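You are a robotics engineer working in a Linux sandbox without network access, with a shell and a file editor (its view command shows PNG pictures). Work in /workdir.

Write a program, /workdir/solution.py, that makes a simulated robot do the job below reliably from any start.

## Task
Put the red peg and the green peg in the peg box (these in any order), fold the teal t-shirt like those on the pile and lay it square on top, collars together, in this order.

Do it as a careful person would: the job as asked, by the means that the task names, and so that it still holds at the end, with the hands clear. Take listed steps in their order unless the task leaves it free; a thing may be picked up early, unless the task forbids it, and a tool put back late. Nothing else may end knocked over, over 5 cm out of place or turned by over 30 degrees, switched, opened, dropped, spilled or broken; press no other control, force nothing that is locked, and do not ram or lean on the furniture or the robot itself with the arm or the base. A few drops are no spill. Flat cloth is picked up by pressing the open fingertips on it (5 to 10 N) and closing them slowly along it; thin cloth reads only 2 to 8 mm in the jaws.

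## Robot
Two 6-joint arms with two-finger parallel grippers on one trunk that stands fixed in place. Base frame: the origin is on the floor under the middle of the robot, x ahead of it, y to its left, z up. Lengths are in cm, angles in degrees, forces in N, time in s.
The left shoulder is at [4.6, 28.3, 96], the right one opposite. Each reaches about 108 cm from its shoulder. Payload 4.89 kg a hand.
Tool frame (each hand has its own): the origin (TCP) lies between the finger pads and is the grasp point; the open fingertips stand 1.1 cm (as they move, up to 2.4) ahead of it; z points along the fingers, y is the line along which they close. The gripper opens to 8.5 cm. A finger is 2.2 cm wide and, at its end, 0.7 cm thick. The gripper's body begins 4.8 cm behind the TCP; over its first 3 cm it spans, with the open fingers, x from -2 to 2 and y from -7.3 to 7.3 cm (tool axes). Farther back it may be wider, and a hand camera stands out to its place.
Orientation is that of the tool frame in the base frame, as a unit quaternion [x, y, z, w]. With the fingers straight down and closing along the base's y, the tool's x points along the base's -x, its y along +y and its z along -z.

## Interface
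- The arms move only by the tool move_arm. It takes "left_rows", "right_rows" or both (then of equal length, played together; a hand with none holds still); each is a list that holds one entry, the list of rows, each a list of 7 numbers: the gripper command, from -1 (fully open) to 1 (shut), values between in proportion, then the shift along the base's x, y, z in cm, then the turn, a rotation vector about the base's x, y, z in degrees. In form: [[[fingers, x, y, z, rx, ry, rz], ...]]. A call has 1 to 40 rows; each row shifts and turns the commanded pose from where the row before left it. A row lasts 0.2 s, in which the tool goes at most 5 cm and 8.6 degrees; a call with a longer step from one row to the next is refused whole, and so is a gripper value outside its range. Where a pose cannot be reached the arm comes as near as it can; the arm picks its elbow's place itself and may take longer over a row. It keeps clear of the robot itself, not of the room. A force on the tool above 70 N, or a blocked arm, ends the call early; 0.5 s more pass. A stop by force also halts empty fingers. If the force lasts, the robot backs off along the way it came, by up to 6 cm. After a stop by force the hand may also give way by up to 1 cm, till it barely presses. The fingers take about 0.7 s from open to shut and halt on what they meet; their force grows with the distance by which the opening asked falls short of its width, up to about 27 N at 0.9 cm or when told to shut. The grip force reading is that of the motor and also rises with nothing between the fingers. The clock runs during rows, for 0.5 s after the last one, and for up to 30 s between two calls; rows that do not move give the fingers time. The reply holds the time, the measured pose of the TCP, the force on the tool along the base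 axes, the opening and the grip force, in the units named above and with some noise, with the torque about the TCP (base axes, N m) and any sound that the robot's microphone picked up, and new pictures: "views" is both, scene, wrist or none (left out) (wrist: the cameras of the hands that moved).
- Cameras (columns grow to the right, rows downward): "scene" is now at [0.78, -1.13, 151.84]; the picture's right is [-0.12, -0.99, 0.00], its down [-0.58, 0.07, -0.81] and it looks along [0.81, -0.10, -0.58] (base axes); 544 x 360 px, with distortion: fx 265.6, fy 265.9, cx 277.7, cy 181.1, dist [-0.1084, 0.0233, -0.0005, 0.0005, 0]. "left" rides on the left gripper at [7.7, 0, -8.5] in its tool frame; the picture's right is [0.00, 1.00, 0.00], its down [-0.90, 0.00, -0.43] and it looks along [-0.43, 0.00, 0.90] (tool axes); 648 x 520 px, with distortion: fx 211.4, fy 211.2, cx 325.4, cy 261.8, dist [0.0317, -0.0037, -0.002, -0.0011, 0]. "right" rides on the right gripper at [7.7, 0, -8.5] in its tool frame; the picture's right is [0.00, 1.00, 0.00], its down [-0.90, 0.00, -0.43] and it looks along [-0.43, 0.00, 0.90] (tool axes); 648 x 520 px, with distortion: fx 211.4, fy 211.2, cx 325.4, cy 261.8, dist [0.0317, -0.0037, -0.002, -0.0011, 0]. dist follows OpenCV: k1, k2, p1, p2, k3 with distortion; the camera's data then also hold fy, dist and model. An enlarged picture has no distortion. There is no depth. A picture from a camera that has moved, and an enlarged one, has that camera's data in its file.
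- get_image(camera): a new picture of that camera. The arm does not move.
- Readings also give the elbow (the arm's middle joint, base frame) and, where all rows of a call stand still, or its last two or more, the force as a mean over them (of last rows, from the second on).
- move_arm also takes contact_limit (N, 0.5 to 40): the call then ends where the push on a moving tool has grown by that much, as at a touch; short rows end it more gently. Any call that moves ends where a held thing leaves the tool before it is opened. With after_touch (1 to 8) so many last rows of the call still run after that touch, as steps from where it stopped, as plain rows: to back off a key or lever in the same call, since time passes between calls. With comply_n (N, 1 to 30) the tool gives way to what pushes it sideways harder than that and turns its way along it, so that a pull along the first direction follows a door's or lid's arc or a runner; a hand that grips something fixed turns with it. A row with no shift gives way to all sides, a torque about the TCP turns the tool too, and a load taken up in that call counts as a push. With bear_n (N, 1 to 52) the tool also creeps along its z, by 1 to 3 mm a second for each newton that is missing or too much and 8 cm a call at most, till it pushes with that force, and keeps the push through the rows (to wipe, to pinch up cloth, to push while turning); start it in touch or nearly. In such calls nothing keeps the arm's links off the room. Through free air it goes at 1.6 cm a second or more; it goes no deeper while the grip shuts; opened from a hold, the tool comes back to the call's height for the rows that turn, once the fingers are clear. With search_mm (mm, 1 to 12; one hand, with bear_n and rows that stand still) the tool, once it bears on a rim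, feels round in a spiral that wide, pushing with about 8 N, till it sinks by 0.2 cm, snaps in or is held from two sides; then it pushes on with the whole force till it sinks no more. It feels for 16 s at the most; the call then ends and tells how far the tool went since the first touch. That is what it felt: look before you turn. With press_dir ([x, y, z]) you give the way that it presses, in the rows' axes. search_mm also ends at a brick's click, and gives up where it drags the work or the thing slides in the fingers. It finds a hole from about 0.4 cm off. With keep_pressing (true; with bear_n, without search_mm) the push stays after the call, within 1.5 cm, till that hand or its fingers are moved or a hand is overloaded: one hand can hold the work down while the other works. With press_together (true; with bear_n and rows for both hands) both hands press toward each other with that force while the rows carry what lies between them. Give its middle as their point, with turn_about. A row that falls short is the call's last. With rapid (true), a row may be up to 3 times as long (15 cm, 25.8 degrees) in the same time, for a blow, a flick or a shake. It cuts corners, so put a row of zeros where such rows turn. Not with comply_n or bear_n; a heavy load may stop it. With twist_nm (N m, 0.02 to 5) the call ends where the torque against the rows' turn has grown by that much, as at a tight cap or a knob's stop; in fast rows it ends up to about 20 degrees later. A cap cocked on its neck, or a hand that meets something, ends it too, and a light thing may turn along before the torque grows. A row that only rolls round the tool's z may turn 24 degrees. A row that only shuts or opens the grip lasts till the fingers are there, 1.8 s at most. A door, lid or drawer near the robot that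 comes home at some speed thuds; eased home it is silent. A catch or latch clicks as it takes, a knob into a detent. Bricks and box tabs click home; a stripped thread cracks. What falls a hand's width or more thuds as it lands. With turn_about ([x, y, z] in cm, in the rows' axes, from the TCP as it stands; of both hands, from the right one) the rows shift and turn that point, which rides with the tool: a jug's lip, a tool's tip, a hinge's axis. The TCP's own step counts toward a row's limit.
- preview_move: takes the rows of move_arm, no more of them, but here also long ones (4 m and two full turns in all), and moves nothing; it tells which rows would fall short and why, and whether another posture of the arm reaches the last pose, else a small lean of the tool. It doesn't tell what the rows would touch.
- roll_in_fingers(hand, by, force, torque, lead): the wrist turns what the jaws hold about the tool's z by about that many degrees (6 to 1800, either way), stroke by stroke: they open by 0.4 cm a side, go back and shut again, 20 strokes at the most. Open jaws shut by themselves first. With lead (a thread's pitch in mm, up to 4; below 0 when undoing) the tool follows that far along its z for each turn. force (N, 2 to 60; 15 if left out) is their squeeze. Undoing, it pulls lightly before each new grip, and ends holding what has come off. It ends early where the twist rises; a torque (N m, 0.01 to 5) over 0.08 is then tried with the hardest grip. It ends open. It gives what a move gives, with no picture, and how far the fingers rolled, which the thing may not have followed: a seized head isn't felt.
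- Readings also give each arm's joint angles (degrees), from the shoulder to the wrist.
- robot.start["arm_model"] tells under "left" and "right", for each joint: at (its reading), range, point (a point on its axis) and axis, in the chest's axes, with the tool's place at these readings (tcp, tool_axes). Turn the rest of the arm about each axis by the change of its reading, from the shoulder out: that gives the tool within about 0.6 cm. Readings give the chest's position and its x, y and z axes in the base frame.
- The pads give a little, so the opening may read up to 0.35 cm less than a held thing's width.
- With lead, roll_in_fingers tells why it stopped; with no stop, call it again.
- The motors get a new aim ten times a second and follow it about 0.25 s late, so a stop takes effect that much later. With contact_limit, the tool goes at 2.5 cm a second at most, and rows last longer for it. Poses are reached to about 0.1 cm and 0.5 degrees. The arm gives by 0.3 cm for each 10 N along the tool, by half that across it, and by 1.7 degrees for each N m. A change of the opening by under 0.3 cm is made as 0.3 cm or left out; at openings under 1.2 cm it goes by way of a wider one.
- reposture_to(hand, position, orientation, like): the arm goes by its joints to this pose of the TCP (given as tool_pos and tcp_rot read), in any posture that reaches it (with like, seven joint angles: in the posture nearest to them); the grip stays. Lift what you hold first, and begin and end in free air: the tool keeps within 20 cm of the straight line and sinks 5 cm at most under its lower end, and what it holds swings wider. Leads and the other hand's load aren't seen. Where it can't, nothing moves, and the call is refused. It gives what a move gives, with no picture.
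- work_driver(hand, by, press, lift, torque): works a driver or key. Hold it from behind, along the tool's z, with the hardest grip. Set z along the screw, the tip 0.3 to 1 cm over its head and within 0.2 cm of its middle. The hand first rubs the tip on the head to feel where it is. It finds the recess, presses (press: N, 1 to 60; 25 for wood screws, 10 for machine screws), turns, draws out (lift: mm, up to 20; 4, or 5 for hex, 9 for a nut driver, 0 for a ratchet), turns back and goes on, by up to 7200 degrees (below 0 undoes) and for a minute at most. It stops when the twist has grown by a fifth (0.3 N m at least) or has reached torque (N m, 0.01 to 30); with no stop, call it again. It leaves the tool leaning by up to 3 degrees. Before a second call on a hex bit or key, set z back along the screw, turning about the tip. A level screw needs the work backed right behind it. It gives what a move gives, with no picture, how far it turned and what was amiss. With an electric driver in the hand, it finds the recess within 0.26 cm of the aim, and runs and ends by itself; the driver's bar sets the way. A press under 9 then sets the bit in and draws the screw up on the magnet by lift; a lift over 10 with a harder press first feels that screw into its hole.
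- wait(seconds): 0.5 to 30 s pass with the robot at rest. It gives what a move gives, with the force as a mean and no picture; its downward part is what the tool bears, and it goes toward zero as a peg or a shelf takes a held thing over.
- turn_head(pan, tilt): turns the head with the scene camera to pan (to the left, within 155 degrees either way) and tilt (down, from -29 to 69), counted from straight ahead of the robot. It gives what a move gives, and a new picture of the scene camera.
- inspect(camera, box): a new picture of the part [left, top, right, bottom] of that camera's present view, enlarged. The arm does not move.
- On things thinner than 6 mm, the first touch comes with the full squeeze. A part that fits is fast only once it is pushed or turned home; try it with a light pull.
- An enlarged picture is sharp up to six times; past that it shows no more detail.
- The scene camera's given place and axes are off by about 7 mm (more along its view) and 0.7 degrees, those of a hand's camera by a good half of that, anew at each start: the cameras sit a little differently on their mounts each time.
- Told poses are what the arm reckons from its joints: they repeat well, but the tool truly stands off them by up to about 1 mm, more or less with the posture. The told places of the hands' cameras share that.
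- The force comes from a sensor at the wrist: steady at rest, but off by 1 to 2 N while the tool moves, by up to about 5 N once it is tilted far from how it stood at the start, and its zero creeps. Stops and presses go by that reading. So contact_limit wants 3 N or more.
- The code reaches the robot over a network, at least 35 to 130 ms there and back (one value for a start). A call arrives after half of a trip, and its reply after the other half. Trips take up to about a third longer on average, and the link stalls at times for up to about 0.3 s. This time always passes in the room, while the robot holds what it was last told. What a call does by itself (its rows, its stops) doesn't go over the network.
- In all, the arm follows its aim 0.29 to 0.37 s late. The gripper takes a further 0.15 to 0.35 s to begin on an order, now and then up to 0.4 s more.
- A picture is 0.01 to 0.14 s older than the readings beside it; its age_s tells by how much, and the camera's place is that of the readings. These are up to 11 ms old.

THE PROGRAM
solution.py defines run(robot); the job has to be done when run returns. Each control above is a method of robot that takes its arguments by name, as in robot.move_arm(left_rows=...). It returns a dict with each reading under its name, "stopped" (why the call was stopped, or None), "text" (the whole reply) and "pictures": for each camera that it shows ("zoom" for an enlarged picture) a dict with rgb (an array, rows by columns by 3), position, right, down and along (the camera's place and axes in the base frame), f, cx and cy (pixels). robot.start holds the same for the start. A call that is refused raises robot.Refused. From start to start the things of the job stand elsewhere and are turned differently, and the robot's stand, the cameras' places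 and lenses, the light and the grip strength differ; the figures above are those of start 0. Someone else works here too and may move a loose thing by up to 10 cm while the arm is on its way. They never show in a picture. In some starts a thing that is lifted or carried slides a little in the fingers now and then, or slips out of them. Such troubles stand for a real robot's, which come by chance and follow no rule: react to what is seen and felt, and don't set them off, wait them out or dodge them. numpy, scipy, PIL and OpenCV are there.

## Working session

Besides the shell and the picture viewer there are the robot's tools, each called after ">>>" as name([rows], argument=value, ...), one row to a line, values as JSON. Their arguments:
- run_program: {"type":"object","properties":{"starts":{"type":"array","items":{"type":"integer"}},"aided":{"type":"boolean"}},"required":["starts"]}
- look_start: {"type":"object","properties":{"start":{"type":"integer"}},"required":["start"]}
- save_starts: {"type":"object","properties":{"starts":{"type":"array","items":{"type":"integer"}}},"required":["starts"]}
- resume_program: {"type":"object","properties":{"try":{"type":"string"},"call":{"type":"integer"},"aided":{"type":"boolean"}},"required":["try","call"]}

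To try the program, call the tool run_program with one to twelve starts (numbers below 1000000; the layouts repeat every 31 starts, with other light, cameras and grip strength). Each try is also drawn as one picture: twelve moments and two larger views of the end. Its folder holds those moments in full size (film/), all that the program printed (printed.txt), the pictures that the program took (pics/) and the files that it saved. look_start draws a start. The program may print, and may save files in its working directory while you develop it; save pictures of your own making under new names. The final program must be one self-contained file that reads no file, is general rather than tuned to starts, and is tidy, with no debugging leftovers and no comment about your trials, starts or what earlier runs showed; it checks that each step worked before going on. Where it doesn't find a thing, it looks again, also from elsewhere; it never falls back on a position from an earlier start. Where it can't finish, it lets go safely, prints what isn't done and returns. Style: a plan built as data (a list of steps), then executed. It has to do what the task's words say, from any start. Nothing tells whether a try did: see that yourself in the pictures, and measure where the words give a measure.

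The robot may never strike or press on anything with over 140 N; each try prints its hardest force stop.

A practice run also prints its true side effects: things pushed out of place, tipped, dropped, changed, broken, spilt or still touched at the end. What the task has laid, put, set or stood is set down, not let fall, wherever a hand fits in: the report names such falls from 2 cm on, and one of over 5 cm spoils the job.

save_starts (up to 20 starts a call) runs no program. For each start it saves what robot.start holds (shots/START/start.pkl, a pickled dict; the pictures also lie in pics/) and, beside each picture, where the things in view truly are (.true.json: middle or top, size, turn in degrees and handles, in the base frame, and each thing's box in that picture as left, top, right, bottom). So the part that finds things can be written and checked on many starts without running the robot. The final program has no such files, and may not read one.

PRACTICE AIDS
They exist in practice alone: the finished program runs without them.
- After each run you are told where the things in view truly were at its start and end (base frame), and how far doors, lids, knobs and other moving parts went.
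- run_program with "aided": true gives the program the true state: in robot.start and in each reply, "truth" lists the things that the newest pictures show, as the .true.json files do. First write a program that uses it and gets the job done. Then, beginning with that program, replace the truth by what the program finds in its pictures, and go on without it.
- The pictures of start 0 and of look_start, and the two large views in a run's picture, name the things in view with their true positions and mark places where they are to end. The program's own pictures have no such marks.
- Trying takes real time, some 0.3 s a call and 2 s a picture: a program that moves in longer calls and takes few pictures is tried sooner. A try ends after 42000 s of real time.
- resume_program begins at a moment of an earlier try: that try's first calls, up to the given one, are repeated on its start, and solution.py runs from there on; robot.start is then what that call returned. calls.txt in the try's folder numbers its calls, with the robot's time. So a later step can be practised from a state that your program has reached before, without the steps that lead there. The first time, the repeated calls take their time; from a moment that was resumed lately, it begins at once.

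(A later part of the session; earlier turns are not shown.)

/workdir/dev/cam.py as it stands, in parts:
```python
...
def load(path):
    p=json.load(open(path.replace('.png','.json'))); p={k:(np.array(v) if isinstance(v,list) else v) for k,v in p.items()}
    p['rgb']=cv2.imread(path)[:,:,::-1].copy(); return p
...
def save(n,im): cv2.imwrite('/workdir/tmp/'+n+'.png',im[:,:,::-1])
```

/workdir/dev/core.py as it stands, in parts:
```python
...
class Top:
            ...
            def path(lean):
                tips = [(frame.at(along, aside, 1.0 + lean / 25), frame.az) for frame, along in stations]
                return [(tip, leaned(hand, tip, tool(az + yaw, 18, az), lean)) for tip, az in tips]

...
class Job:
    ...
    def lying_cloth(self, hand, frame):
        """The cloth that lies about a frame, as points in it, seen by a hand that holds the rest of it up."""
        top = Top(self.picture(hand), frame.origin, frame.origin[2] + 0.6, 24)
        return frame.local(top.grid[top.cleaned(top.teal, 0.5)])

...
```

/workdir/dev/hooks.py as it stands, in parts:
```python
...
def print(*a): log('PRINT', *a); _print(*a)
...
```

```bash
cd /workdir/runs; for s in 0 2; do echo "=== $s"; awk '/STEP lay the shirt/{p=1} /STEP spread/{p=0} p' 016_start$s/log.txt | cut -c1-230; done
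```

```text
=== 0
STEP lay the shirt on the pile call 169
   VARIANT 3.8 5.2 0
171 PIC 171_measure_packet left t0.0 [[95.8,6.0,74.9],[97.2,-2.3,75.3],[87.7,2.2,74.9],[86.9,16.1,74.1]] [99.1,5.2,75.2] 78.5 [[77.7,-7.1,75.6],[101.0,-4.2,75.1],[99.1,13.3,75.5],[77.4,14.5,76.1]]
   packet (R([89.0,4.3],1,23.5x21.9),1.08)
173 pinch.press n4 t309.8 r3599 l[99.0,11.9,76.9] F[-1.0,-1.0,8.0] o5.45 r[99.2,-3.9,76.5] F[-1.0,1.0,9.0] o5.51  
174 pinch.press n2 t310.9 r3628 l[99.1,11.9,76.8] F[0.0,0.0,4.0] o5.45 r[99.2,-3.8,76.5] F[-2.0,2.0,9.0] o5.57  
175 stack.pinch n7 t313.9 r3701 l[99.0,12.2,78.3] F[2.0,-0.0,-2.0] o0.23 r[99.2,-4.2,78.0] F[0.0,0.0,3.0] o0.35  
176 new_stack.stack n6 t315.8 r3773 l[93.7,12.3,83.6] F[2.0,0.0,-2.0] o0.23 r[94.0,-4.4,83.5] F[0.0,0.0,2.0] o0.32  
177 ZOOM [[97.3,6.1,75.9],[94.0,-2.9,79.3],[89.6,2.0,74.9],[88.8,16.2,74.1]] [94.8,4.1,80.9] 83.2
178 PIC 178_lying_cloth left t0.0 [[97.3,6.1,75.9],[94.0,-2.9,79.3],[89.6,2.0,74.9],[88.8,16.2,74.1]] [94.8,4.1,80.9] 83.2 
   layer_left True
179 PIC 179_lying_cloth right t0.0 [[97.3,6.1,75.9],[94.0,-2.9,79.3],[89.6,2.0,74.9],[88.8,16.2,74.1]] [94.8,4.1,80.9] 83.2 
180 new_stack.stack n5 t317.9 r3844 l[97.3,12.4,78.4] F[2.0,0.0,-0.0] o0.23 r[97.4,-4.4,78.2] F[-1.0,1.0,3.0] o0.32  
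181 ZOOM [[97.8,5.9,74.8],[97.3,-2.6,74.7],[89.6,2.1,75.0],[88.7,16.2,74.1]] [98.3,4.4,76.0] 78.0
182 stack.release n5 t320.5 r3911 l[99.6,12.1,77.8] F[2.0,-0.0,-1.0] o6.99 r[100.0,-3.9,77.6] F[0.0,1.0,5.0] o7.05  
183 stack.release n3 t321.6 r3940 l[100.8,12.2,77.7] F[0.0,-1.0,2.0] o7.05 r[100.2,-3.9,77.6] F[-0.0,1.0,6.0] o7.05  ['right hand out of reach, approached as far as the arm can: row 1 (row 1: joint 3 at its end (1 is at the should
PRINT lay the shirt on the pile: an arm fell short of its aim
STEP lay the shirt on the pile call 308
   VARIANT 3.8 5.2 5
310 PIC 310_measure_packet left t0.0 [[99.6,4.8,75.0],[99.7,-0.3,74.4],[87.4,4.0,74.5],[85.6,12.8,75.2]] [99.5,4.5,75.6] 78.5 [[79.3,-8.0,75.6],[102.0,-5.3,75.2],[100.4,13.5,74.2],[77.8,14.2,75.5]]
   packet (R([89.2,3.3],4,22.6x20.8),1.02)
312 pinch.press n4 t593.4 r8265 l[98.6,11.8,76.8] F[-1.0,-1.0,7.0] o5.45 r[99.3,-4.1,76.3] F[-1.0,1.0,9.0] o5.57  
313 pinch.press n2 t594.5 r8297 l[98.7,11.7,76.8] F[0.0,0.0,5.0] o5.45 r[99.3,-4.1,76.3] F[-1.0,1.0,9.0] o5.57  
314 stack.pinch n7 t597.4 r8382 l[98.6,12.0,78.4] F[2.0,0.0,-1.0] o0.32 r[99.3,-4.4,77.8] F[-0.0,-0.0,4.0] o0.32  
315 new_stack.stack n6 t599.5 r8432 l[93.1,11.8,83.5] F[2.0,0.0,-2.0] o0.29 r[94.2,-5.0,83.5] F[1.0,0.0,2.0] o0.29  
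316 ZOOM [[102.0,5.4,74.9],[102.0,-0.5,74.4],[89.6,4.0,74.5],[87.6,12.7,75.2]] [94.2,4.1,81.7] 83.3
317 PIC 317_lying_cloth left t0.0 [[102.0,5.4,74.9],[102.0,-0.5,74.4],[89.6,4.0,74.5],[87.6,12.7,75.2]] [94.2,4.1,81.8] 83.3 
   layer_left True
318 PIC 318_lying_cloth right t0.0 [[102.0,5.4,74.9],[102.0,-0.5,74.4],[89.6,4.0,74.5],[87.6,12.7,75.2]] [94.2,4.1,81.7] 83.3 
319 new_stack.stack n5 t601.6 r8488 l[96.8,12.0,78.3] F[1.0,0.0,0.0] o0.29 r[97.6,-4.8,78.2] F[0.0,0.0,3.0] o0.29  
320 ZOOM [[102.0,5.4,74.9],[102.0,-0.5,74.5],[89.6,4.0,74.5],[87.7,12.7,75.2]] [98.2,4.4,77.1] 78.2
321 stack.release n5 t603.5 r8538 l[99.2,11.9,77.8] F[2.0,-0.0,-1.0] o7.05 r[100.0,-4.2,77.8] F[-1.0,1.0,6.0] o6.99  
322 stack.release n3 t604.5 r8571 l[100.4,12.0,77.6] F[0.0,-0.0,-0.0] o7.08 r[100.4,-4.1,77.8] F[-0.0,0.0,5.0] o6.99  ['right hand out of reach, approached as far as the arm can: row 1 (row 1: joint 3 at its end (1 is at the shoul
PRINT lay the shirt on the pile: an arm fell short of its aim
=== 2
STEP lay the shirt on the pile call 156
   VARIANT 3.8 5.2 5
158 PIC 158_measure_packet left t0.0 [[86.3,14.1,75.2],[86.7,8.7,74.5],[76.7,6.6,75.8],[75.7,20.4,74.9]] [87.3,13.2,76.4] 78.2 [[66.2,2.1,75.0],[89.0,2.6,74.2],[89.2,21.9,74.2],[67.4,24.5,74.9]]
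   packet (R([77.2,12.6],-1,23.3x21.4),0.64)
160 pinch.press n4 t272.0 r3254 l[87.9,19.9,76.8] F[-1.0,1.0,10.0] o5.32 r[87.6,4.5,76.8] F[-1.0,1.0,8.0] o5.28  
161 pinch.press n2 t273.2 r3283 l[87.9,19.9,76.8] F[-1.0,0.0,9.0] o5.32 r[87.6,4.5,76.9] F[-0.0,1.0,7.0] o5.28  
162 stack.pinch n7 t275.4 r3339 l[87.9,20.0,78.4] F[-1.0,0.0,0.0] o0.52 r[87.7,4.2,78.3] F[-0.0,0.0,-0.0] o0.48  
163 new_stack.stack n6 t277.4 r3386 l[82.1,20.4,83.8] F[-0.0,1.0,0.0] o0.52 r[81.8,4.5,83.9] F[-0.0,0.0,-0.0] o0.33  
164 ZOOM [[83.9,14.7,80.8],[84.5,8.1,81.0],[78.1,6.5,75.9],[77.2,20.3,74.9]] [83.1,13.2,82.1] 83.9
165 PIC 165_lying_cloth left t0.0 [[83.9,14.7,80.8],[84.5,8.1,81.0],[78.1,6.5,75.9],[77.2,20.3,74.9]] [83.1,13.2,82.1] 83.9 
166 PIC 166_lying_cloth right t0.0 [[83.9,14.7,80.8],[84.5,8.1,81.0],[78.1,6.5,75.9],[77.2,20.3,74.9]] [83.1,13.2,82.1] 83.9 
   layer_left False
167 new_stack.stack n5 t279.5 r3443 l[85.8,20.3,78.6] F[-1.0,0.0,1.0] o0.52 r[85.5,4.5,78.6] F[-0.0,1.0,1.0] o0.33  
168 ZOOM [[87.7,15.0,76.2],[88.2,7.6,76.0],[78.2,6.5,75.9],[77.2,20.3,74.9]] [86.7,12.9,77.0] 78.7
169 stack.release n5 t281.4 r3486 l[88.4,20.1,77.9] F[-1.0,1.0,0.0] o7.05 r[88.0,4.5,77.9] F[-0.0,0.0,0.0] o7.05  
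170 stack.release n3 t282.8 r3511 l[92.2,20.0,77.6] F[-1.0,0.0,1.0] o7.05 r[92.0,4.3,77.5] F[-1.0,1.0,0.0] o7.05  
PRINT lay the shirt on the pile: the hands missed a layer
STEP lay the shirt on the pile call 170
   VARIANT 3.0 4.4 0
172 PIC 172_measure_packet left t0.0 [[89.2,14.4,75.2],[89.6,8.5,74.5],[79.0,6.5,75.9],[78.1,20.4,74.9]] [88.8,13.0,75.4] 77.6 [[68.8,2.0,74.8],[90.4,2.8,74.4],[91.4,21.7,74.6],[69.4,23.9,76.9]]
   packet (R([79.6,12.6],-1,23.0x21.5),0.57)
174 pinch.press n4 t291.1 r3584 l[90.4,19.9,77.1] F[-2.0,0.0,13.0] o4.56 r[89.9,4.3,77.2] F[-2.0,1.0,11.0] o4.49  
175 pinch.press n2 t292.3 r3608 l[90.4,19.9,77.1] F[-2.0,0.0,11.0] o4.52 r[89.9,4.3,77.2] F[-1.0,1.0,9.0] o4.49  
176 pinch.press n2 t293.5 r3631 l[90.4,19.9,77.2] F[-1.0,0.0,9.0] o4.49 r[90.0,4.2,77.2] F[-1.0,2.0,8.0] o4.45  
177 stack.pinch n7 t301.7 r3867 l[90.4,19.9,78.5] F[-1.0,0.0,0.0] o0.40 r[89.9,4.1,78.5] F[-0.0,0.0,-0.0] o0.29  
178 new_stack.stack n5 t303.5 r3911 l[85.1,20.4,83.9] F[-0.0,0.0,0.0] o0.40 r[84.7,3.9,83.7] F[-0.0,1.0,-1.0] o0.23  
179 ZOOM [[86.9,15.4,81.5],[90.3,9.2,76.2],[80.6,6.6,75.8],[79.6,20.4,74.9]] [85.9,13.1,82.0] 83.6
180 PIC 180_lying_cloth left t0.0 [[86.9,15.4,81.5],[90.3,9.2,76.2],[80.6,6.6,75.8],[79.6,20.4,74.9]] [85.9,13.1,82.0] 83.6 
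181 PIC 181_lying_cloth right t0.0 [[86.9,15.4,81.5],[90.3,9.2,76.2],[80.6,6.6,75.8],[79.6,20.4,74.9]] [85.9,13.1,82.0] 83.6 
   layer_left True
182 PIC 182_lying_cloth right t0.0 [[86.9,15.4,81.5],[90.3,9.2,76.2],[80.6,6.6,75.8],[79.6,20.4,74.9]] [85.9,13.1,82.0] 83.5 
183 new_stack.stack n5 t305.8 r3972 l[88.8,20.4,78.5] F[-1.0,0.0,1.0] o0.36 r[88.4,3.8,78.4] F[-1.0,0.0,0.0] o0.23  
184 ZOOM [[90.4,15.2,76.3],[90.8,9.1,74.8],[80.6,6.6,75.9],[79.6,20.4,74.9]] [89.5,13.0,76.8] 78.4
185 stack.release n5 t307.7 r4016 l[91.3,20.0,77.9] F[-1.0,0.0,1.0] o6.99 r[90.9,4.1,77.8] F[-1.0,1.0,-0.0] o7.05  
186 stack.release n3 t309.1 r4045 l[95.4,20.0,77.6] F[-1.0,0.0,1.0] o6.99 r[94.7,3.8,77.3] F[-2.0,1.0,1.0] o7.05  
PRINT lay the shirt on the pile: the hands missed a layer
STEP lay the shirt on the pile call 186
   VARIANT 4.5 6.0 0
188 PIC 188_measure_packet left t0.0 [[92.1,14.7,75.3],[92.3,9.3,74.4],[82.4,6.2,75.9],[80.4,20.0,74.9]] [91.7,13.2,75.2] 77.6 [[72.4,1.0,74.9],[93.9,3.7,75.1],[93.6,21.3,74.2],[72.0,23.5,75.0]]
   packet (R([82.4,12.2],3,22.7x21.7),0.61)
190 pinch.press n4 t317.6 r4129 l[91.6,20.4,76.7] F[-3.0,0.0,12.0] o6.16 r[92.3,4.1,76.9] F[-3.0,1.0,12.0] o6.12  
191 pinch.press n2 t318.9 r4166 l[91.7,20.4,76.8] F[-2.0,-0.0,10.0] o6.16 r[92.4,4.1,76.9] F[-2.0,2.0,10.0] o6.08  
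192 pinch.press n2 t320.0 r4206 l[91.7,20.4,76.8] F[-2.0,0.0,9.0] o6.12 r[92.4,4.1,77.0] F[-2.0,1.0,8.0] o6.04  
193 stack.pinch n7 t323.0 r4305 l[91.7,20.6,78.5] F[-1.0,-0.0,0.0] o0.40 r[92.4,3.7,78.5] F[-1.0,1.0,-0.0] o0.40  
194 new_stack.stack n6 t325.0 r4379 l[85.8,20.6,83.8] F[-0.0,-0.0,0.0] o0.40 r[86.6,3.2,83.5] F[-0.0,1.0,-0.0] o0.40  
195 ZOOM [[87.8,15.0,82.2],[88.8,8.0,81.4],[83.9,6.3,75.8],[82.1,20.2,74.9]] [87.0,12.7,82.5] 84.2
196 PIC 196_lying_cloth left t0.0 [[87.8,15.0,82.2],[88.8,8.0,81.4],[83.9,6.3,75.8],[82.1,20.2,74.9]] [87.0,12.7,82.5] 84.2 
197 PIC 197_lying_cloth right t0.0 [[87.8,15.0,82.2],[88.8,8.0,81.4],[83.9,6.3,75.8],[82.1,20.2,74.9]] [87.0,12.7,82.5] 84.2 
   layer_left False
198 new_stack.stack n16 t329.3 r4516 l[56.4,-3.2,104.7] F[-1.0,0.0,0.0] o0.40 r[54.8,-19.8,104.7] F[-0.0,2.0,-1.0] o0.40  
199 ZOOM [[57.5,-9.0,102.6],[57.5,-15.9,101.7],[53.8,-18.1,92.5],[56.7,-3.6,91.2]] [56.5,-11.2,103.1] 105.1
200 new_stack.stack n16 t333.4 r4657 l[77.5,-5.0,84.8] F[-2.0,-0.0,1.0] o0.40 r[75.9,-21.7,84.8] F[-1.0,1.0,0.0] o0.40  
201 ZOOM [[78.6,-10.6,82.2],[77.4,-17.5,80.6],[66.9,-19.2,81.9],[67.2,-4.3,81.1]] [77.7,-13.0,83.1] 85.1
202 stack.release n5 t335.4 r4730 l[79.9,-5.6,84.2] F[-1.0,0.0,1.0] o6.99 r[78.4,-21.7,84.1] F[-1.0,0.0,0.0] o7.05  
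203 stack.release n3 t336.8 r4775 l[83.9,-5.9,83.8] F[-1.0,0.0,0.0] o7.05 r[82.3,-22.1,83.8] F[-1.0,0.0,0.0] o7.05  
205 PIC 205_measure_packet right t0.0 [[79.0,-11.0,81.0],[77.8,-17.5,80.5],[67.2,-19.2,81.9],[67.4,-4.4,81.1]] [79.2,-12.9,81.3] 84.4 [[78.2,-23.0,83.2],[79.7,-3.4,81.4],[59.8,0.1,81.8],[57.9,-23.2,81.7]]
   packet (R([69.2,-12.5],-4,23.0x22.3),0.98)
PRINT lay the shirt on the pile: forced restart
```

```bash
cd /workdir/dev; rm -f ../tmp/a.png; python3 tv2.py 016 0,2,5,13 measure_packet 1,2,3,4 2 44 -18 18 9 4 75.3; ls ../runs/016_start5/*.pkl | xargs -n1 basename | tr '\n' ' '
```

```text
001_survey.pkl 002_survey.pkl 004_glance.pkl 005_glance.pkl 007_survey.pkl 011_find.pkl 013_find.pkl 015_take_peg.pkl 020_carry_peg.pkl 025_find.pkl 027_find.pkl 029_find.pkl 031_find.pkl 033_take_peg.pkl 042_find.pkl 044_find.pkl 046_take_peg.pkl 051_carry_peg.pkl 056_find.pkl 058_find.pkl 060_find.pkl 062_find.pkl 064_find.pkl 071_find.pkl 073_take_loose_end.pkl 079_z_trail.pkl 081_trail.pkl 086_z_lay_stretched.pkl 088_z_lay_stretched.pkl 090_z_lay_stretched.pkl 092_see_hem.pkl 095_see_hem.pkl 101_z_turn_over.pkl 103_z_turn_over.pkl 106_fit_shirt.pkl 112_z_fold_in.pkl 118_z_fold_in.pkl 120_fit_shirt.pkl 125_z_slide_on.pkl 127_fit_shirt.pkl 132_z_fold_in.pkl 137_z_fold_in.pkl 139_fit_shirt.pkl 141_fit_shirt.pkl 146_z_fold_half.pkl 147_lying_cloth.pkl 149_z_lay_collar.pkl 153_measure_packet.pkl 155_find.pkl 157_track_pile.pkl 162_track_pile.pkl 167_track_pile.pkl 169_measure_packet.pkl 174_z_stack.pkl 175_lying_cloth.pkl 176_lying_cloth.pkl 178_z_stack.pkl 182_measure_packet.pkl 189_z_stack.pkl 190_lying_cloth.pkl 191_lying_cloth.pkl 193_z_stack.pkl 197_measure_packet.pkl 203_z_stack.pkl 204_lying_cloth.pkl 205_lying_cloth.pkl 206_lying_cloth.pkl 208_z_stack.pkl 212_measure_packet.pkl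 219_z_stack.pkl 220_lying_cloth.pkl 221_lying_cloth.pkl 222_lying_cloth.pkl 224_z_stack.pkl 228_clear_pile.pkl 230_track_pile.pkl 235_track_pile.pkl 237_take_loose_end.pkl 245_take_loose_end.pkl 250_z_trail.pkl 252_trail.pkl 258_z_take_loose_end.pkl 261_z_trail.pkl 263_trail.pkl 268_z_lay_stretched.pkl 270_z_lay_stretched.pkl 272_z_lay_stretched.pkl 274_see_hem.pkl 277_take_loose_end.pkl 283_z_trail.pkl 285_trail.pkl 290_z_lay_stretched.pkl 292_z_lay_stretched.pkl 294_z_lay_stretched.pkl 296_see_hem.pkl 
```

View /workdir/tmp/a.png

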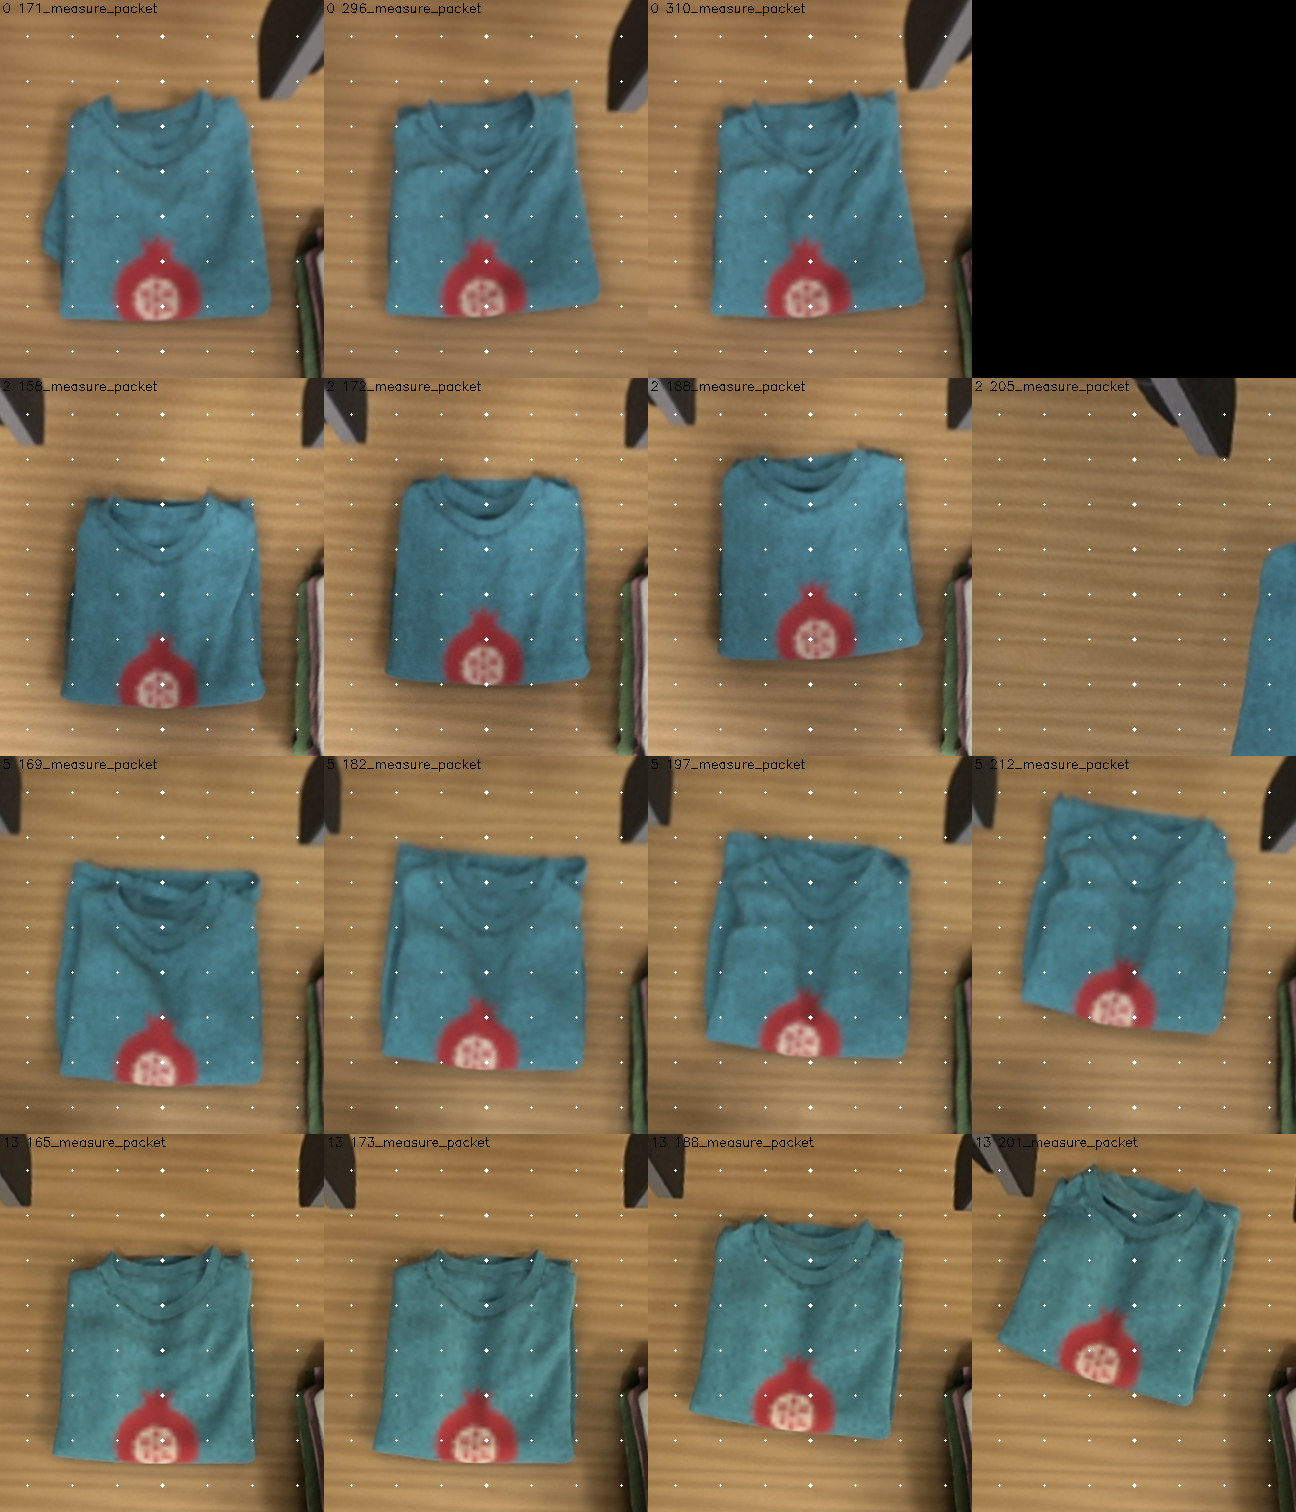

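```bash
cd /workdir/dev; rm -f ../tmp/a.png; python3 - <<'E'
import glob,re,os
from cam import *
T=[]
for s,ns in ((0,[178,179,317,318]),(2,[165,166,180,181,196,197]),(5,[175,176,190,191,204,205,220,221]),(13,None)):
    fs=sorted(glob.glob(f'../runs/016_start{s}/*lying_cloth.pkl'))
    print(s,[os.path.basename(f)[:3] for f in fs])
    for f in fs:
        n=int(os.path.basename(f)[:3])
        if ns and n not in ns: continue
        im=pickle.load(open(f,'rb'))['rgb'][120:480,90:560].copy(); im=cv2.resize(im,(282,216),interpolation=cv2.INTER_AREA); cv2.putText(im,f'{s} {n}',(2,12),0,.45,(255,255,0),1); T.append(im)
C=6; T+=[T[0]*0]*(-len(T)%C)
save('a',np.vstack([np.hstack(T[i:i+C]) for i in range(0,len(T),C)]))
E
cd ../runs; for s in 5 13; do echo "=== $s"; awk '/STEP lay the shirt/{p=1} /STEP spread/{p=0} p' 016_start$s/log.txt | grep -E "VARIANT|PIC.*measure|pinch|ZOOM|layer_left|PRINT" | cut -c1-200 | sed 's/ t[0-9.]* r[0-9]*//'; done
```

```text
0 ['149', '178', '179', '290', '317', '318']
2 ['133', '165', '166', '180', '181', '182', '196', '197']
5 ['147', '175', '176', '190', '191', '204', '205', '206', '220', '221', '222']
13 ['148', '181', '182', '194', '195', '336', '359', '360']
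=== 5
   VARIANT 3.0 4.4 0
169 PIC 169_measure_packet left t0.0 [[93.1,3.3,75.8],[90.9,-8.2,75.5],[76.9,-6.2,75.2],[79.8,8.1,74.9]] [90.7,0.3,74.6] 77.8 [[70.8,-10.0,75.7],[93.7,-10.1,74.3],[95.2,10.1,74.2],[71.8,11.4,75.9]]
171 pinch.press n4 l[93.8,8.6,76.9] F[-0.0,1.0,8.0] o4.45 r[93.2,-8.2,76.8] F[0.0,2.0,7.0] o4.45  
172 stack.pinch n7 l[93.8,8.6,78.2] F[-1.0,0.0,-1.0] o0.31 r[93.3,-8.3,78.2] F[1.0,1.0,-0.0] o0.21  
174 ZOOM [[88.3,4.3,82.6],[87.6,-7.5,80.1],[78.4,-6.4,75.3],[81.2,8.0,74.9]] [84.7,0.1,79.5] 82.8
   layer_left False
178 ZOOM [[92.8,4.2,77.8],[91.7,-7.8,75.6],[78.4,-6.4,75.3],[81.2,8.1,74.9]] [90.9,-0.1,78.0] 79.5
PRINT lay the shirt on the pile: the hands missed a layer
   VARIANT 4.5 6.0 0
182 PIC 182_measure_packet left t0.0 [[95.8,3.3,75.8],[92.9,-8.1,75.2],[78.6,-6.2,75.3],[82.0,8.2,74.9]] [93.4,-0.4,75.2] 77.8 [[95.0,-10.5,74.7],[97.6,9.9,75.1],[74.0,11.7,75.7],[72.3,-9.6,75.7]]
184 pinch.press n4 l[95.0,8.3,76.8] F[-2.0,-1.0,11.0] o6.11 r[94.1,-8.2,76.6] F[0.0,2.0,7.0] o6.11  
185 pinch.press n2 l[95.1,8.3,76.8] F[-2.0,0.0,9.0] o6.08 r[94.1,-8.2,76.6] F[0.0,2.0,7.0] o6.11  
186 pinch.press n2 l[95.1,8.3,76.8] F[-2.0,0.0,8.0] o6.08 r[94.1,-8.2,76.6] F[-0.0,2.0,7.0] o6.11  
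187 stack.pinch n7 l[95.2,8.7,78.5] F[-1.0,1.0,-0.0] o0.31 r[94.1,-8.4,78.2] F[1.0,2.0,-0.0] o0.52  
189 ZOOM [[89.6,4.4,82.5],[88.2,-8.2,81.9],[79.9,-6.2,75.3],[83.6,8.1,74.9]] [88.6,-0.3,81.9] 84.0
   layer_left False
193 ZOOM [[94.1,4.6,77.6],[91.8,-8.4,76.6],[79.9,-6.2,75.3],[83.6,8.1,74.9]] [92.3,-0.6,77.3] 78.7
PRINT lay the shirt on the pile: the hands missed a layer
   VARIANT 3.0 4.4 5
197 PIC 197_measure_packet left t0.0 [[97.7,3.5,75.7],[94.0,-8.4,75.2],[79.9,-6.2,75.2],[83.7,8.1,74.9]] [94.9,-0.9,75.1] 77.8 [[95.8,-10.3,75.0],[98.5,9.5,74.5],[75.8,11.8,75.6],[73.6,-9.5,75.6]]
199 pinch.press n4 l[96.9,8.0,77.0] F[-3.0,1.0,10.0] o4.45 r[95.8,-8.8,76.8] F[1.0,1.0,6.0] o4.39  
200 pinch.press n2 l[96.9,8.0,77.0] F[-3.0,1.0,8.0] o4.45 r[95.8,-8.8,76.8] F[1.0,1.0,6.0] o4.39  
201 stack.pinch n7 l[96.9,8.2,78.3] F[-2.0,1.0,-0.0] o0.44 r[95.8,-8.9,78.1] F[1.0,0.0,-1.0] o0.29  
203 ZOOM [[93.1,4.6,82.4],[91.9,-8.0,80.9],[81.7,-6.3,75.2],[85.3,7.9,74.9]] [91.0,-1.0,82.1] 83.8
   layer_left True
208 ZOOM [[96.8,4.6,77.4],[94.4,-8.6,75.3],[81.7,-6.3,75.2],[85.3,7.9,74.9]] [95.5,-1.3,77.1] 78.5
PRINT lay the shirt on the pile: the hands missed a layer
   VARIANT 3.8 5.2 0
212 PIC 212_measure_packet left t0.0 [[101.4,2.9,75.1],[96.4,-9.1,75.5],[82.8,-5.5,75.2],[87.6,8.4,74.9]] [98.2,-1.7,75.3] 77.8 [[100.6,-8.6,74.2],[103.0,8.1,74.5],[80.0,12.8,75.6],[76.2,-8.3,75.6]]
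214 pinch.press n4 l[100.1,7.8,76.5] F[-2.0,1.0,5.0] o5.28 r[98.2,-9.0,76.8] F[0.0,1.0,8.0] o5.33  
215 pinch.press n2 l[100.2,7.8,76.3] F[-1.0,0.0,4.0] o5.36 r[98.2,-9.0,76.8] F[0.0,1.0,7.0] o5.33  
216 pinch.press n2 l[100.2,7.8,76.2] F[-1.0,0.0,5.0] o5.41 r[98.2,-9.0,76.8] F[1.0,1.0,7.0] o5.33  
217 stack.pinch n7 l[100.1,8.1,77.8] F[-1.0,1.0,0.0] o0.31 r[98.2,-9.3,78.3] F[1.0,1.0,-0.0] o0.31  
219 ZOOM [[97.1,5.3,81.4],[92.6,-9.0,81.3],[85.0,-5.6,75.2],[89.7,8.4,74.9]] [93.7,-1.3,82.1] 83.8
   layer_left True
224 ZOOM [[100.9,5.4,77.2],[96.3,-9.5,75.9],[85.0,-5.6,75.2],[89.7,8.4,74.9]] [98.1,-1.7,77.3] 78.5
PRINT lay the shirt on the pile: an arm fell short of its aim
=== 13
   VARIANT 3.0 4.4 5
165 PIC 165_measure_packet right t0.0 [[90.8,-4.2,74.6],[93.0,-9.6,74.7],[80.8,-12.3,74.9],[83.3,0.6,74.8]] [92.5,-5.8,75.4] 77.6 [[71.0,-16.2,75.3],[94.2,-15.7,74.3],[91.8,4.1,75.9],[71.6,6.0,75.6]]
167 pinch.press n4 l[92.8,2.8,77.1] F[1.0,-1.0,15.0] o4.49 r[93.1,-13.7,77.0] F[0.0,0.0,10.0] o4.49  
168 pinch.press n2 l[92.8,2.8,77.1] F[2.0,-1.0,13.0] o4.49 r[93.1,-13.7,77.0] F[0.0,0.0,10.0] o4.49  
169 pinch.press n2 l[92.8,2.8,77.2] F[2.0,-1.0,11.0] o4.49 r[93.1,-13.7,77.0] F[0.0,0.0,10.0] o4.49  
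170 stack.pinch n7 l[92.8,3.0,78.5] F[2.0,-1.0,2.0] o0.05 r[93.1,-13.8,78.4] F[1.0,0.0,2.0] o0.37  
171 stack.pinch n4 l[92.8,2.6,77.5] F[2.0,-0.0,4.0] o5.96 r[93.1,-13.6,77.3] F[1.0,0.0,2.0] o5.96  
PRINT lay the shirt on the pile: a hand caught no cloth
   VARIANT 3.8 5.2 0
173 PIC 173_measure_packet right t0.0 [[91.1,-4.4,74.6],[92.7,-9.6,74.4],[80.8,-11.9,74.9],[83.6,0.6,74.8]] [92.7,-6.1,75.1] 77.6 [[93.5,-15.8,74.3],[92.0,4.1,75.7],[72.2,6.5,75.5],[70.9,-15.6,75.2]]
175 pinch.press n4 l[92.7,2.4,77.0] F[0.0,-0.0,14.0] o5.31 r[92.0,-13.5,76.9] F[-2.0,1.0,13.0] o5.31  
176 pinch.press n2 l[92.7,2.4,77.0] F[1.0,-1.0,12.0] o5.31 r[92.0,-13.5,77.0] F[-2.0,0.0,10.0] o5.29  
177 pinch.press n2 l[92.6,2.4,77.0] F[1.0,-1.0,11.0] o5.29 r[92.0,-13.4,77.0] F[-1.0,0.0,9.0] o5.24  
178 stack.pinch n7 l[92.7,2.7,78.5] F[2.0,-1.0,3.0] o0.21 r[92.0,-13.6,78.6] F[0.0,0.0,1.0] o0.53  
180 ZOOM [[92.3,-4.6,75.8],[89.1,-10.2,81.1],[82.1,-12.3,74.8],[85.2,0.6,74.8]] [87.0,-5.6,81.9] 83.9
   layer_left True
184 ZOOM [[92.8,-4.7,74.7],[93.0,-11.5,76.6],[82.2,-12.3,74.9],[85.2,0.5,74.8]] [91.0,-5.8,77.1] 78.8
PRINT lay the shirt on the pile: the hands missed a layer
   VARIANT 3.8 5.2 5
188 PIC 188_measure_packet right t0.0 [[94.9,-5.0,74.6],[96.3,-10.4,74.9],[83.8,-11.9,74.8],[87.7,0.7,74.8]] [95.6,-6.3,75.1] 77.5 [[95.5,-16.1,74.9],[96.4,3.6,76.0],[76.4,7.3,75.6],[73.5,-14.7,75.3]]
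190 pinch.press n4 l[96.5,2.8,76.7] F[-0.0,-1.0,12.0] o5.47 r[95.3,-14.5,76.8] F[0.0,0.0,10.0] o5.24  
191 stack.pinch n7 l[96.5,3.1,78.0] F[2.0,-1.0,4.0] o0.37 r[95.3,-14.7,78.3] F[-0.0,0.0,2.0] o0.37  
193 ZOOM [[96.0,-5.8,76.6],[91.8,-10.7,82.1],[85.1,-11.9,74.8],[89.9,0.6,74.8]] [90.9,-5.7,82.5] 84.1
   layer_left True
197 ZOOM [[96.8,-5.9,75.1],[95.7,-11.8,76.7],[85.1,-11.9,74.9],[89.9,0.5,74.8]] [94.9,-6.0,77.4] 78.9
PRINT lay the shirt on the pile: the hands missed a layer
   VARIANT 3.8 5.2 0
201 PIC 201_measure_packet right t0.0 [[100.1,-6.7,74.7],[100.5,-12.4,75.0],[87.8,-11.4,74.9],[93.9,0.3,74.8]] [99.8,-7.0,75.8] 78.7 [[99.8,-17.0,74.3],[102.7,0.1,74.4],[84.0,8.9,75.5],[77.2,-12.2,75.
PRINT lay the shirt on the pile: an arm fell short of its aim
   VARIANT 3.8 5.2 0
351 PIC 351_measure_packet right t0.0 [[90.0,-4.4,75.8],[91.3,-10.1,75.8],[83.6,-11.0,74.8],[82.1,-2.7,74.5]] [92.3,-6.2,75.6] 77.5 [[70.7,-17.2,75.1],[94.0,-16.3,74.2],[94.0,2.8,74.3],[71.4,5.5,75.7]
353 pinch.press n4 l[92.9,2.0,76.9] F[0.0,-2.0,13.0] o5.31 r[92.8,-14.2,76.8] F[-2.0,0.0,11.0] o5.29  
354 pinch.press n2 l[92.9,2.0,76.9] F[0.0,-2.0,13.0] o5.31 r[92.8,-14.2,76.8] F[-1.0,0.0,9.0] o5.29  
355 pinch.press n2 l[92.9,2.0,77.0] F[1.0,-2.0,12.0] o5.29 r[92.8,-14.2,76.9] F[-1.0,0.0,9.0] o5.24  
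356 stack.pinch n7 l[92.9,2.2,78.4] F[1.0,-2.0,4.0] o0.28 r[92.8,-14.3,78.4] F[-1.0,0.0,0.0] o0.44  
358 ZOOM [[88.3,-3.9,79.2],[88.2,-11.0,81.3],[85.8,-10.9,74.8],[83.9,-2.7,74.5]] [87.8,-6.4,82.0] 84.0
   layer_left False
362 ZOOM [[56.8,-30.9,101.1],[57.1,-38.3,103.1],[58.2,-38.1,94.3],[58.1,-29.7,92.7]] [56.4,-33.5,103.9] 105.8
364 ZOOM [[76.9,-30.5,81.8],[78.6,-37.5,81.9],[70.3,-37.7,80.8],[68.6,-29.6,80.8]] [79.1,-33.0,82.8] 84.6
368 PIC 368_measure_packet right t0.0 [[77.3,-30.6,81.9],[79.0,-37.6,81.7],[70.5,-37.7,80.8],[68.8,-29.5,80.8]] [79.9,-32.9,80.7] 84.2 [[59.7,-44.7,82.3],[81.4,-42.7,80.7],[80.9,-24.0,80.4],[58.7,-21.
PRINT lay the shirt on the pile: forced restart
```

View /workdir/tmp/a.png

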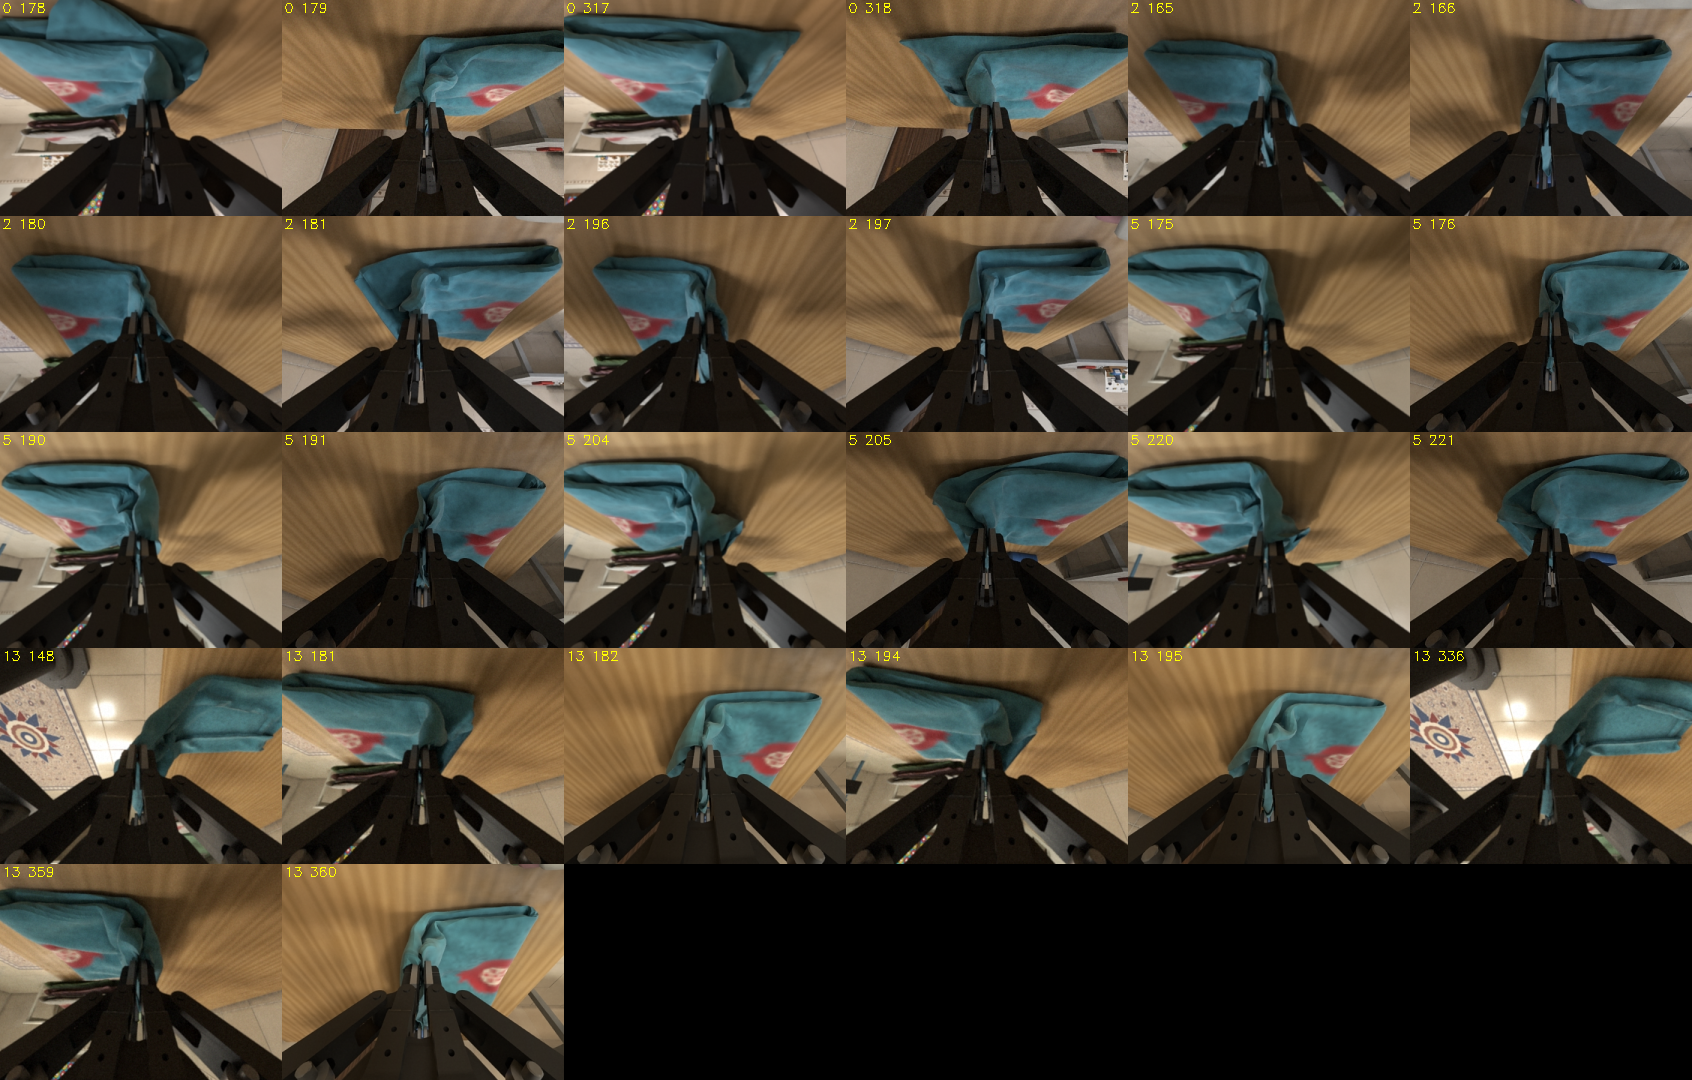

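```bash
cd /workdir/runs; ls; ls 016_start0 | grep -v pkl | head -30; sed -n 170,177p 016_start0/calls.txt | cut -c1-600; head -c 1500 ../dev/e5.py; grep -n "crease" ../dev/e*.py ../dev/old/*.py | head
```

```text
004_start4
005_start4
006_start0
006_start11
006_start13
006_start15
006_start19
006_start2
006_start22
006_start25
006_start28
006_start29
006_start3
006_start9
008_start128
008_start159
008_start35
008_start4
008_start66
008_start97
009_start128
009_start159
009_start35
009_start4
009_start66
009_start97
010_start0
010_start11
010_start14
010_start21
010_start22
010_start5
011_start0
011_start11
011_start2
011_start4
011_start5
011_start9
012_start0
012_start11
012_start2
012_start4
012_start5
012_start9
013_start0
013_start11
013_start2
013_start4
013_start5
013_start9
014_start0
014_start11
014_start2
014_start3
014_start4
014_start5
015_start0
015_start11
015_start2
015_start3
015_start4
015_start5
016_start0
016_start13
016_start16
016_start2
016_start5
016_start9
calls.txt
film
film.png
log.txt
pics
printed.txt
solution.py
state000.st
state009.st
state027.st
state058.st
state071.st
state093.st
state106.st
state121.st
state128.st
state140.st
state155.st
state169.st
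state183.st
state226.st
state234.st
state247.st
state263.st
state269.st
state282.st
state296.st
state308.st
state322.st
state337.st
170 304.1 s move_arm
171 304.2 s get_image
172 307.5 s move_arm
173 309.8 s move_arm
174 310.9 s move_arm
175 313.9 s move_arm
176 315.8 s move_arm
177 315.9 s inspect
FS=[248.3, 311.0, 292.2, 276.9, 288.0, 249.4]
CFG=[dict(F=1,s=10.6,order='hc',bite=1),dict(F=1,s=13.5,order='ch',bite=0),dict(F=1,s=16.5,order='hc',bite=1),dict(F=1,s=20,order='ch',bite=0),
     dict(F=0,s=13.5,order='hc',bite=1,half='collar'),dict(F=0,s=17,order='ch',bite=0,half='hem1')]
X0,YC=57,-5.5
def P(u,v,h): return A(X0+u,YC+v,74+h)
def at(p,h): return A(p[0],p[1],74+h)
def pinch(b,spots,w=3.5,h=0.05,tag='pinch'):
    hi={k:(at(p,7),R,w) for k,(p,R) in spots.items()}
    lo={k:(at(p,h+1.1*abs(R.as_matrix()[2,0])),R,w) for k,(p,R) in spots.items()}
    b.path(dict({k:(at(b.F(k),max(b.F(k)[2]-74,7)),) for k in spots}),dict(hi,step=10),{k:(v[0]+UP*1.3,) for k,v in lo.items()},tag='above')
    b.path(dict(lo,n=2),dict(n=1),dict({k:(None,None,0) for k in spots},n=4),dict(n=1),tag=tag)
def yawfor(h,F,d):
    y=ang(d)-90; r=radial(h,F)-10*SIDE[h]
    return r+(y-r+90)%180-90
def flatR(h,F,d):
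    y=yawfor(h,F,d); return lean(h,F,y,az=y,most=34)
def park(h): return (P(-4,42*SIDE[h],36),ori(-45*SIDE[h]),4)
def look(b,name,u=8,h='right'):
    b.path({k:(at(b.F(k),max(b.F(k)[2]-74,16)),) for k in HANDS},dict({k:park(k) for k in HANDS},step=12),tag='park')
    b.snap(name+'s',box=[170,90,380,260])
    b.path({h:(P(u,0,36),ori(0,12,0),8.5),'step':12},dict(n=1),tag='look'); p=b.snap(name,cam=h)
    b.path({h:park(h),'step':12}); return p
def both(u,h,L,t=None,v=0,out=0):
    d={}
    for k in HANDS:
        F=P(u,v+SIDE[k]*L/2,h); R=lean(k,F,-90*SIDE[k],az=0) if t is None else ori(
```

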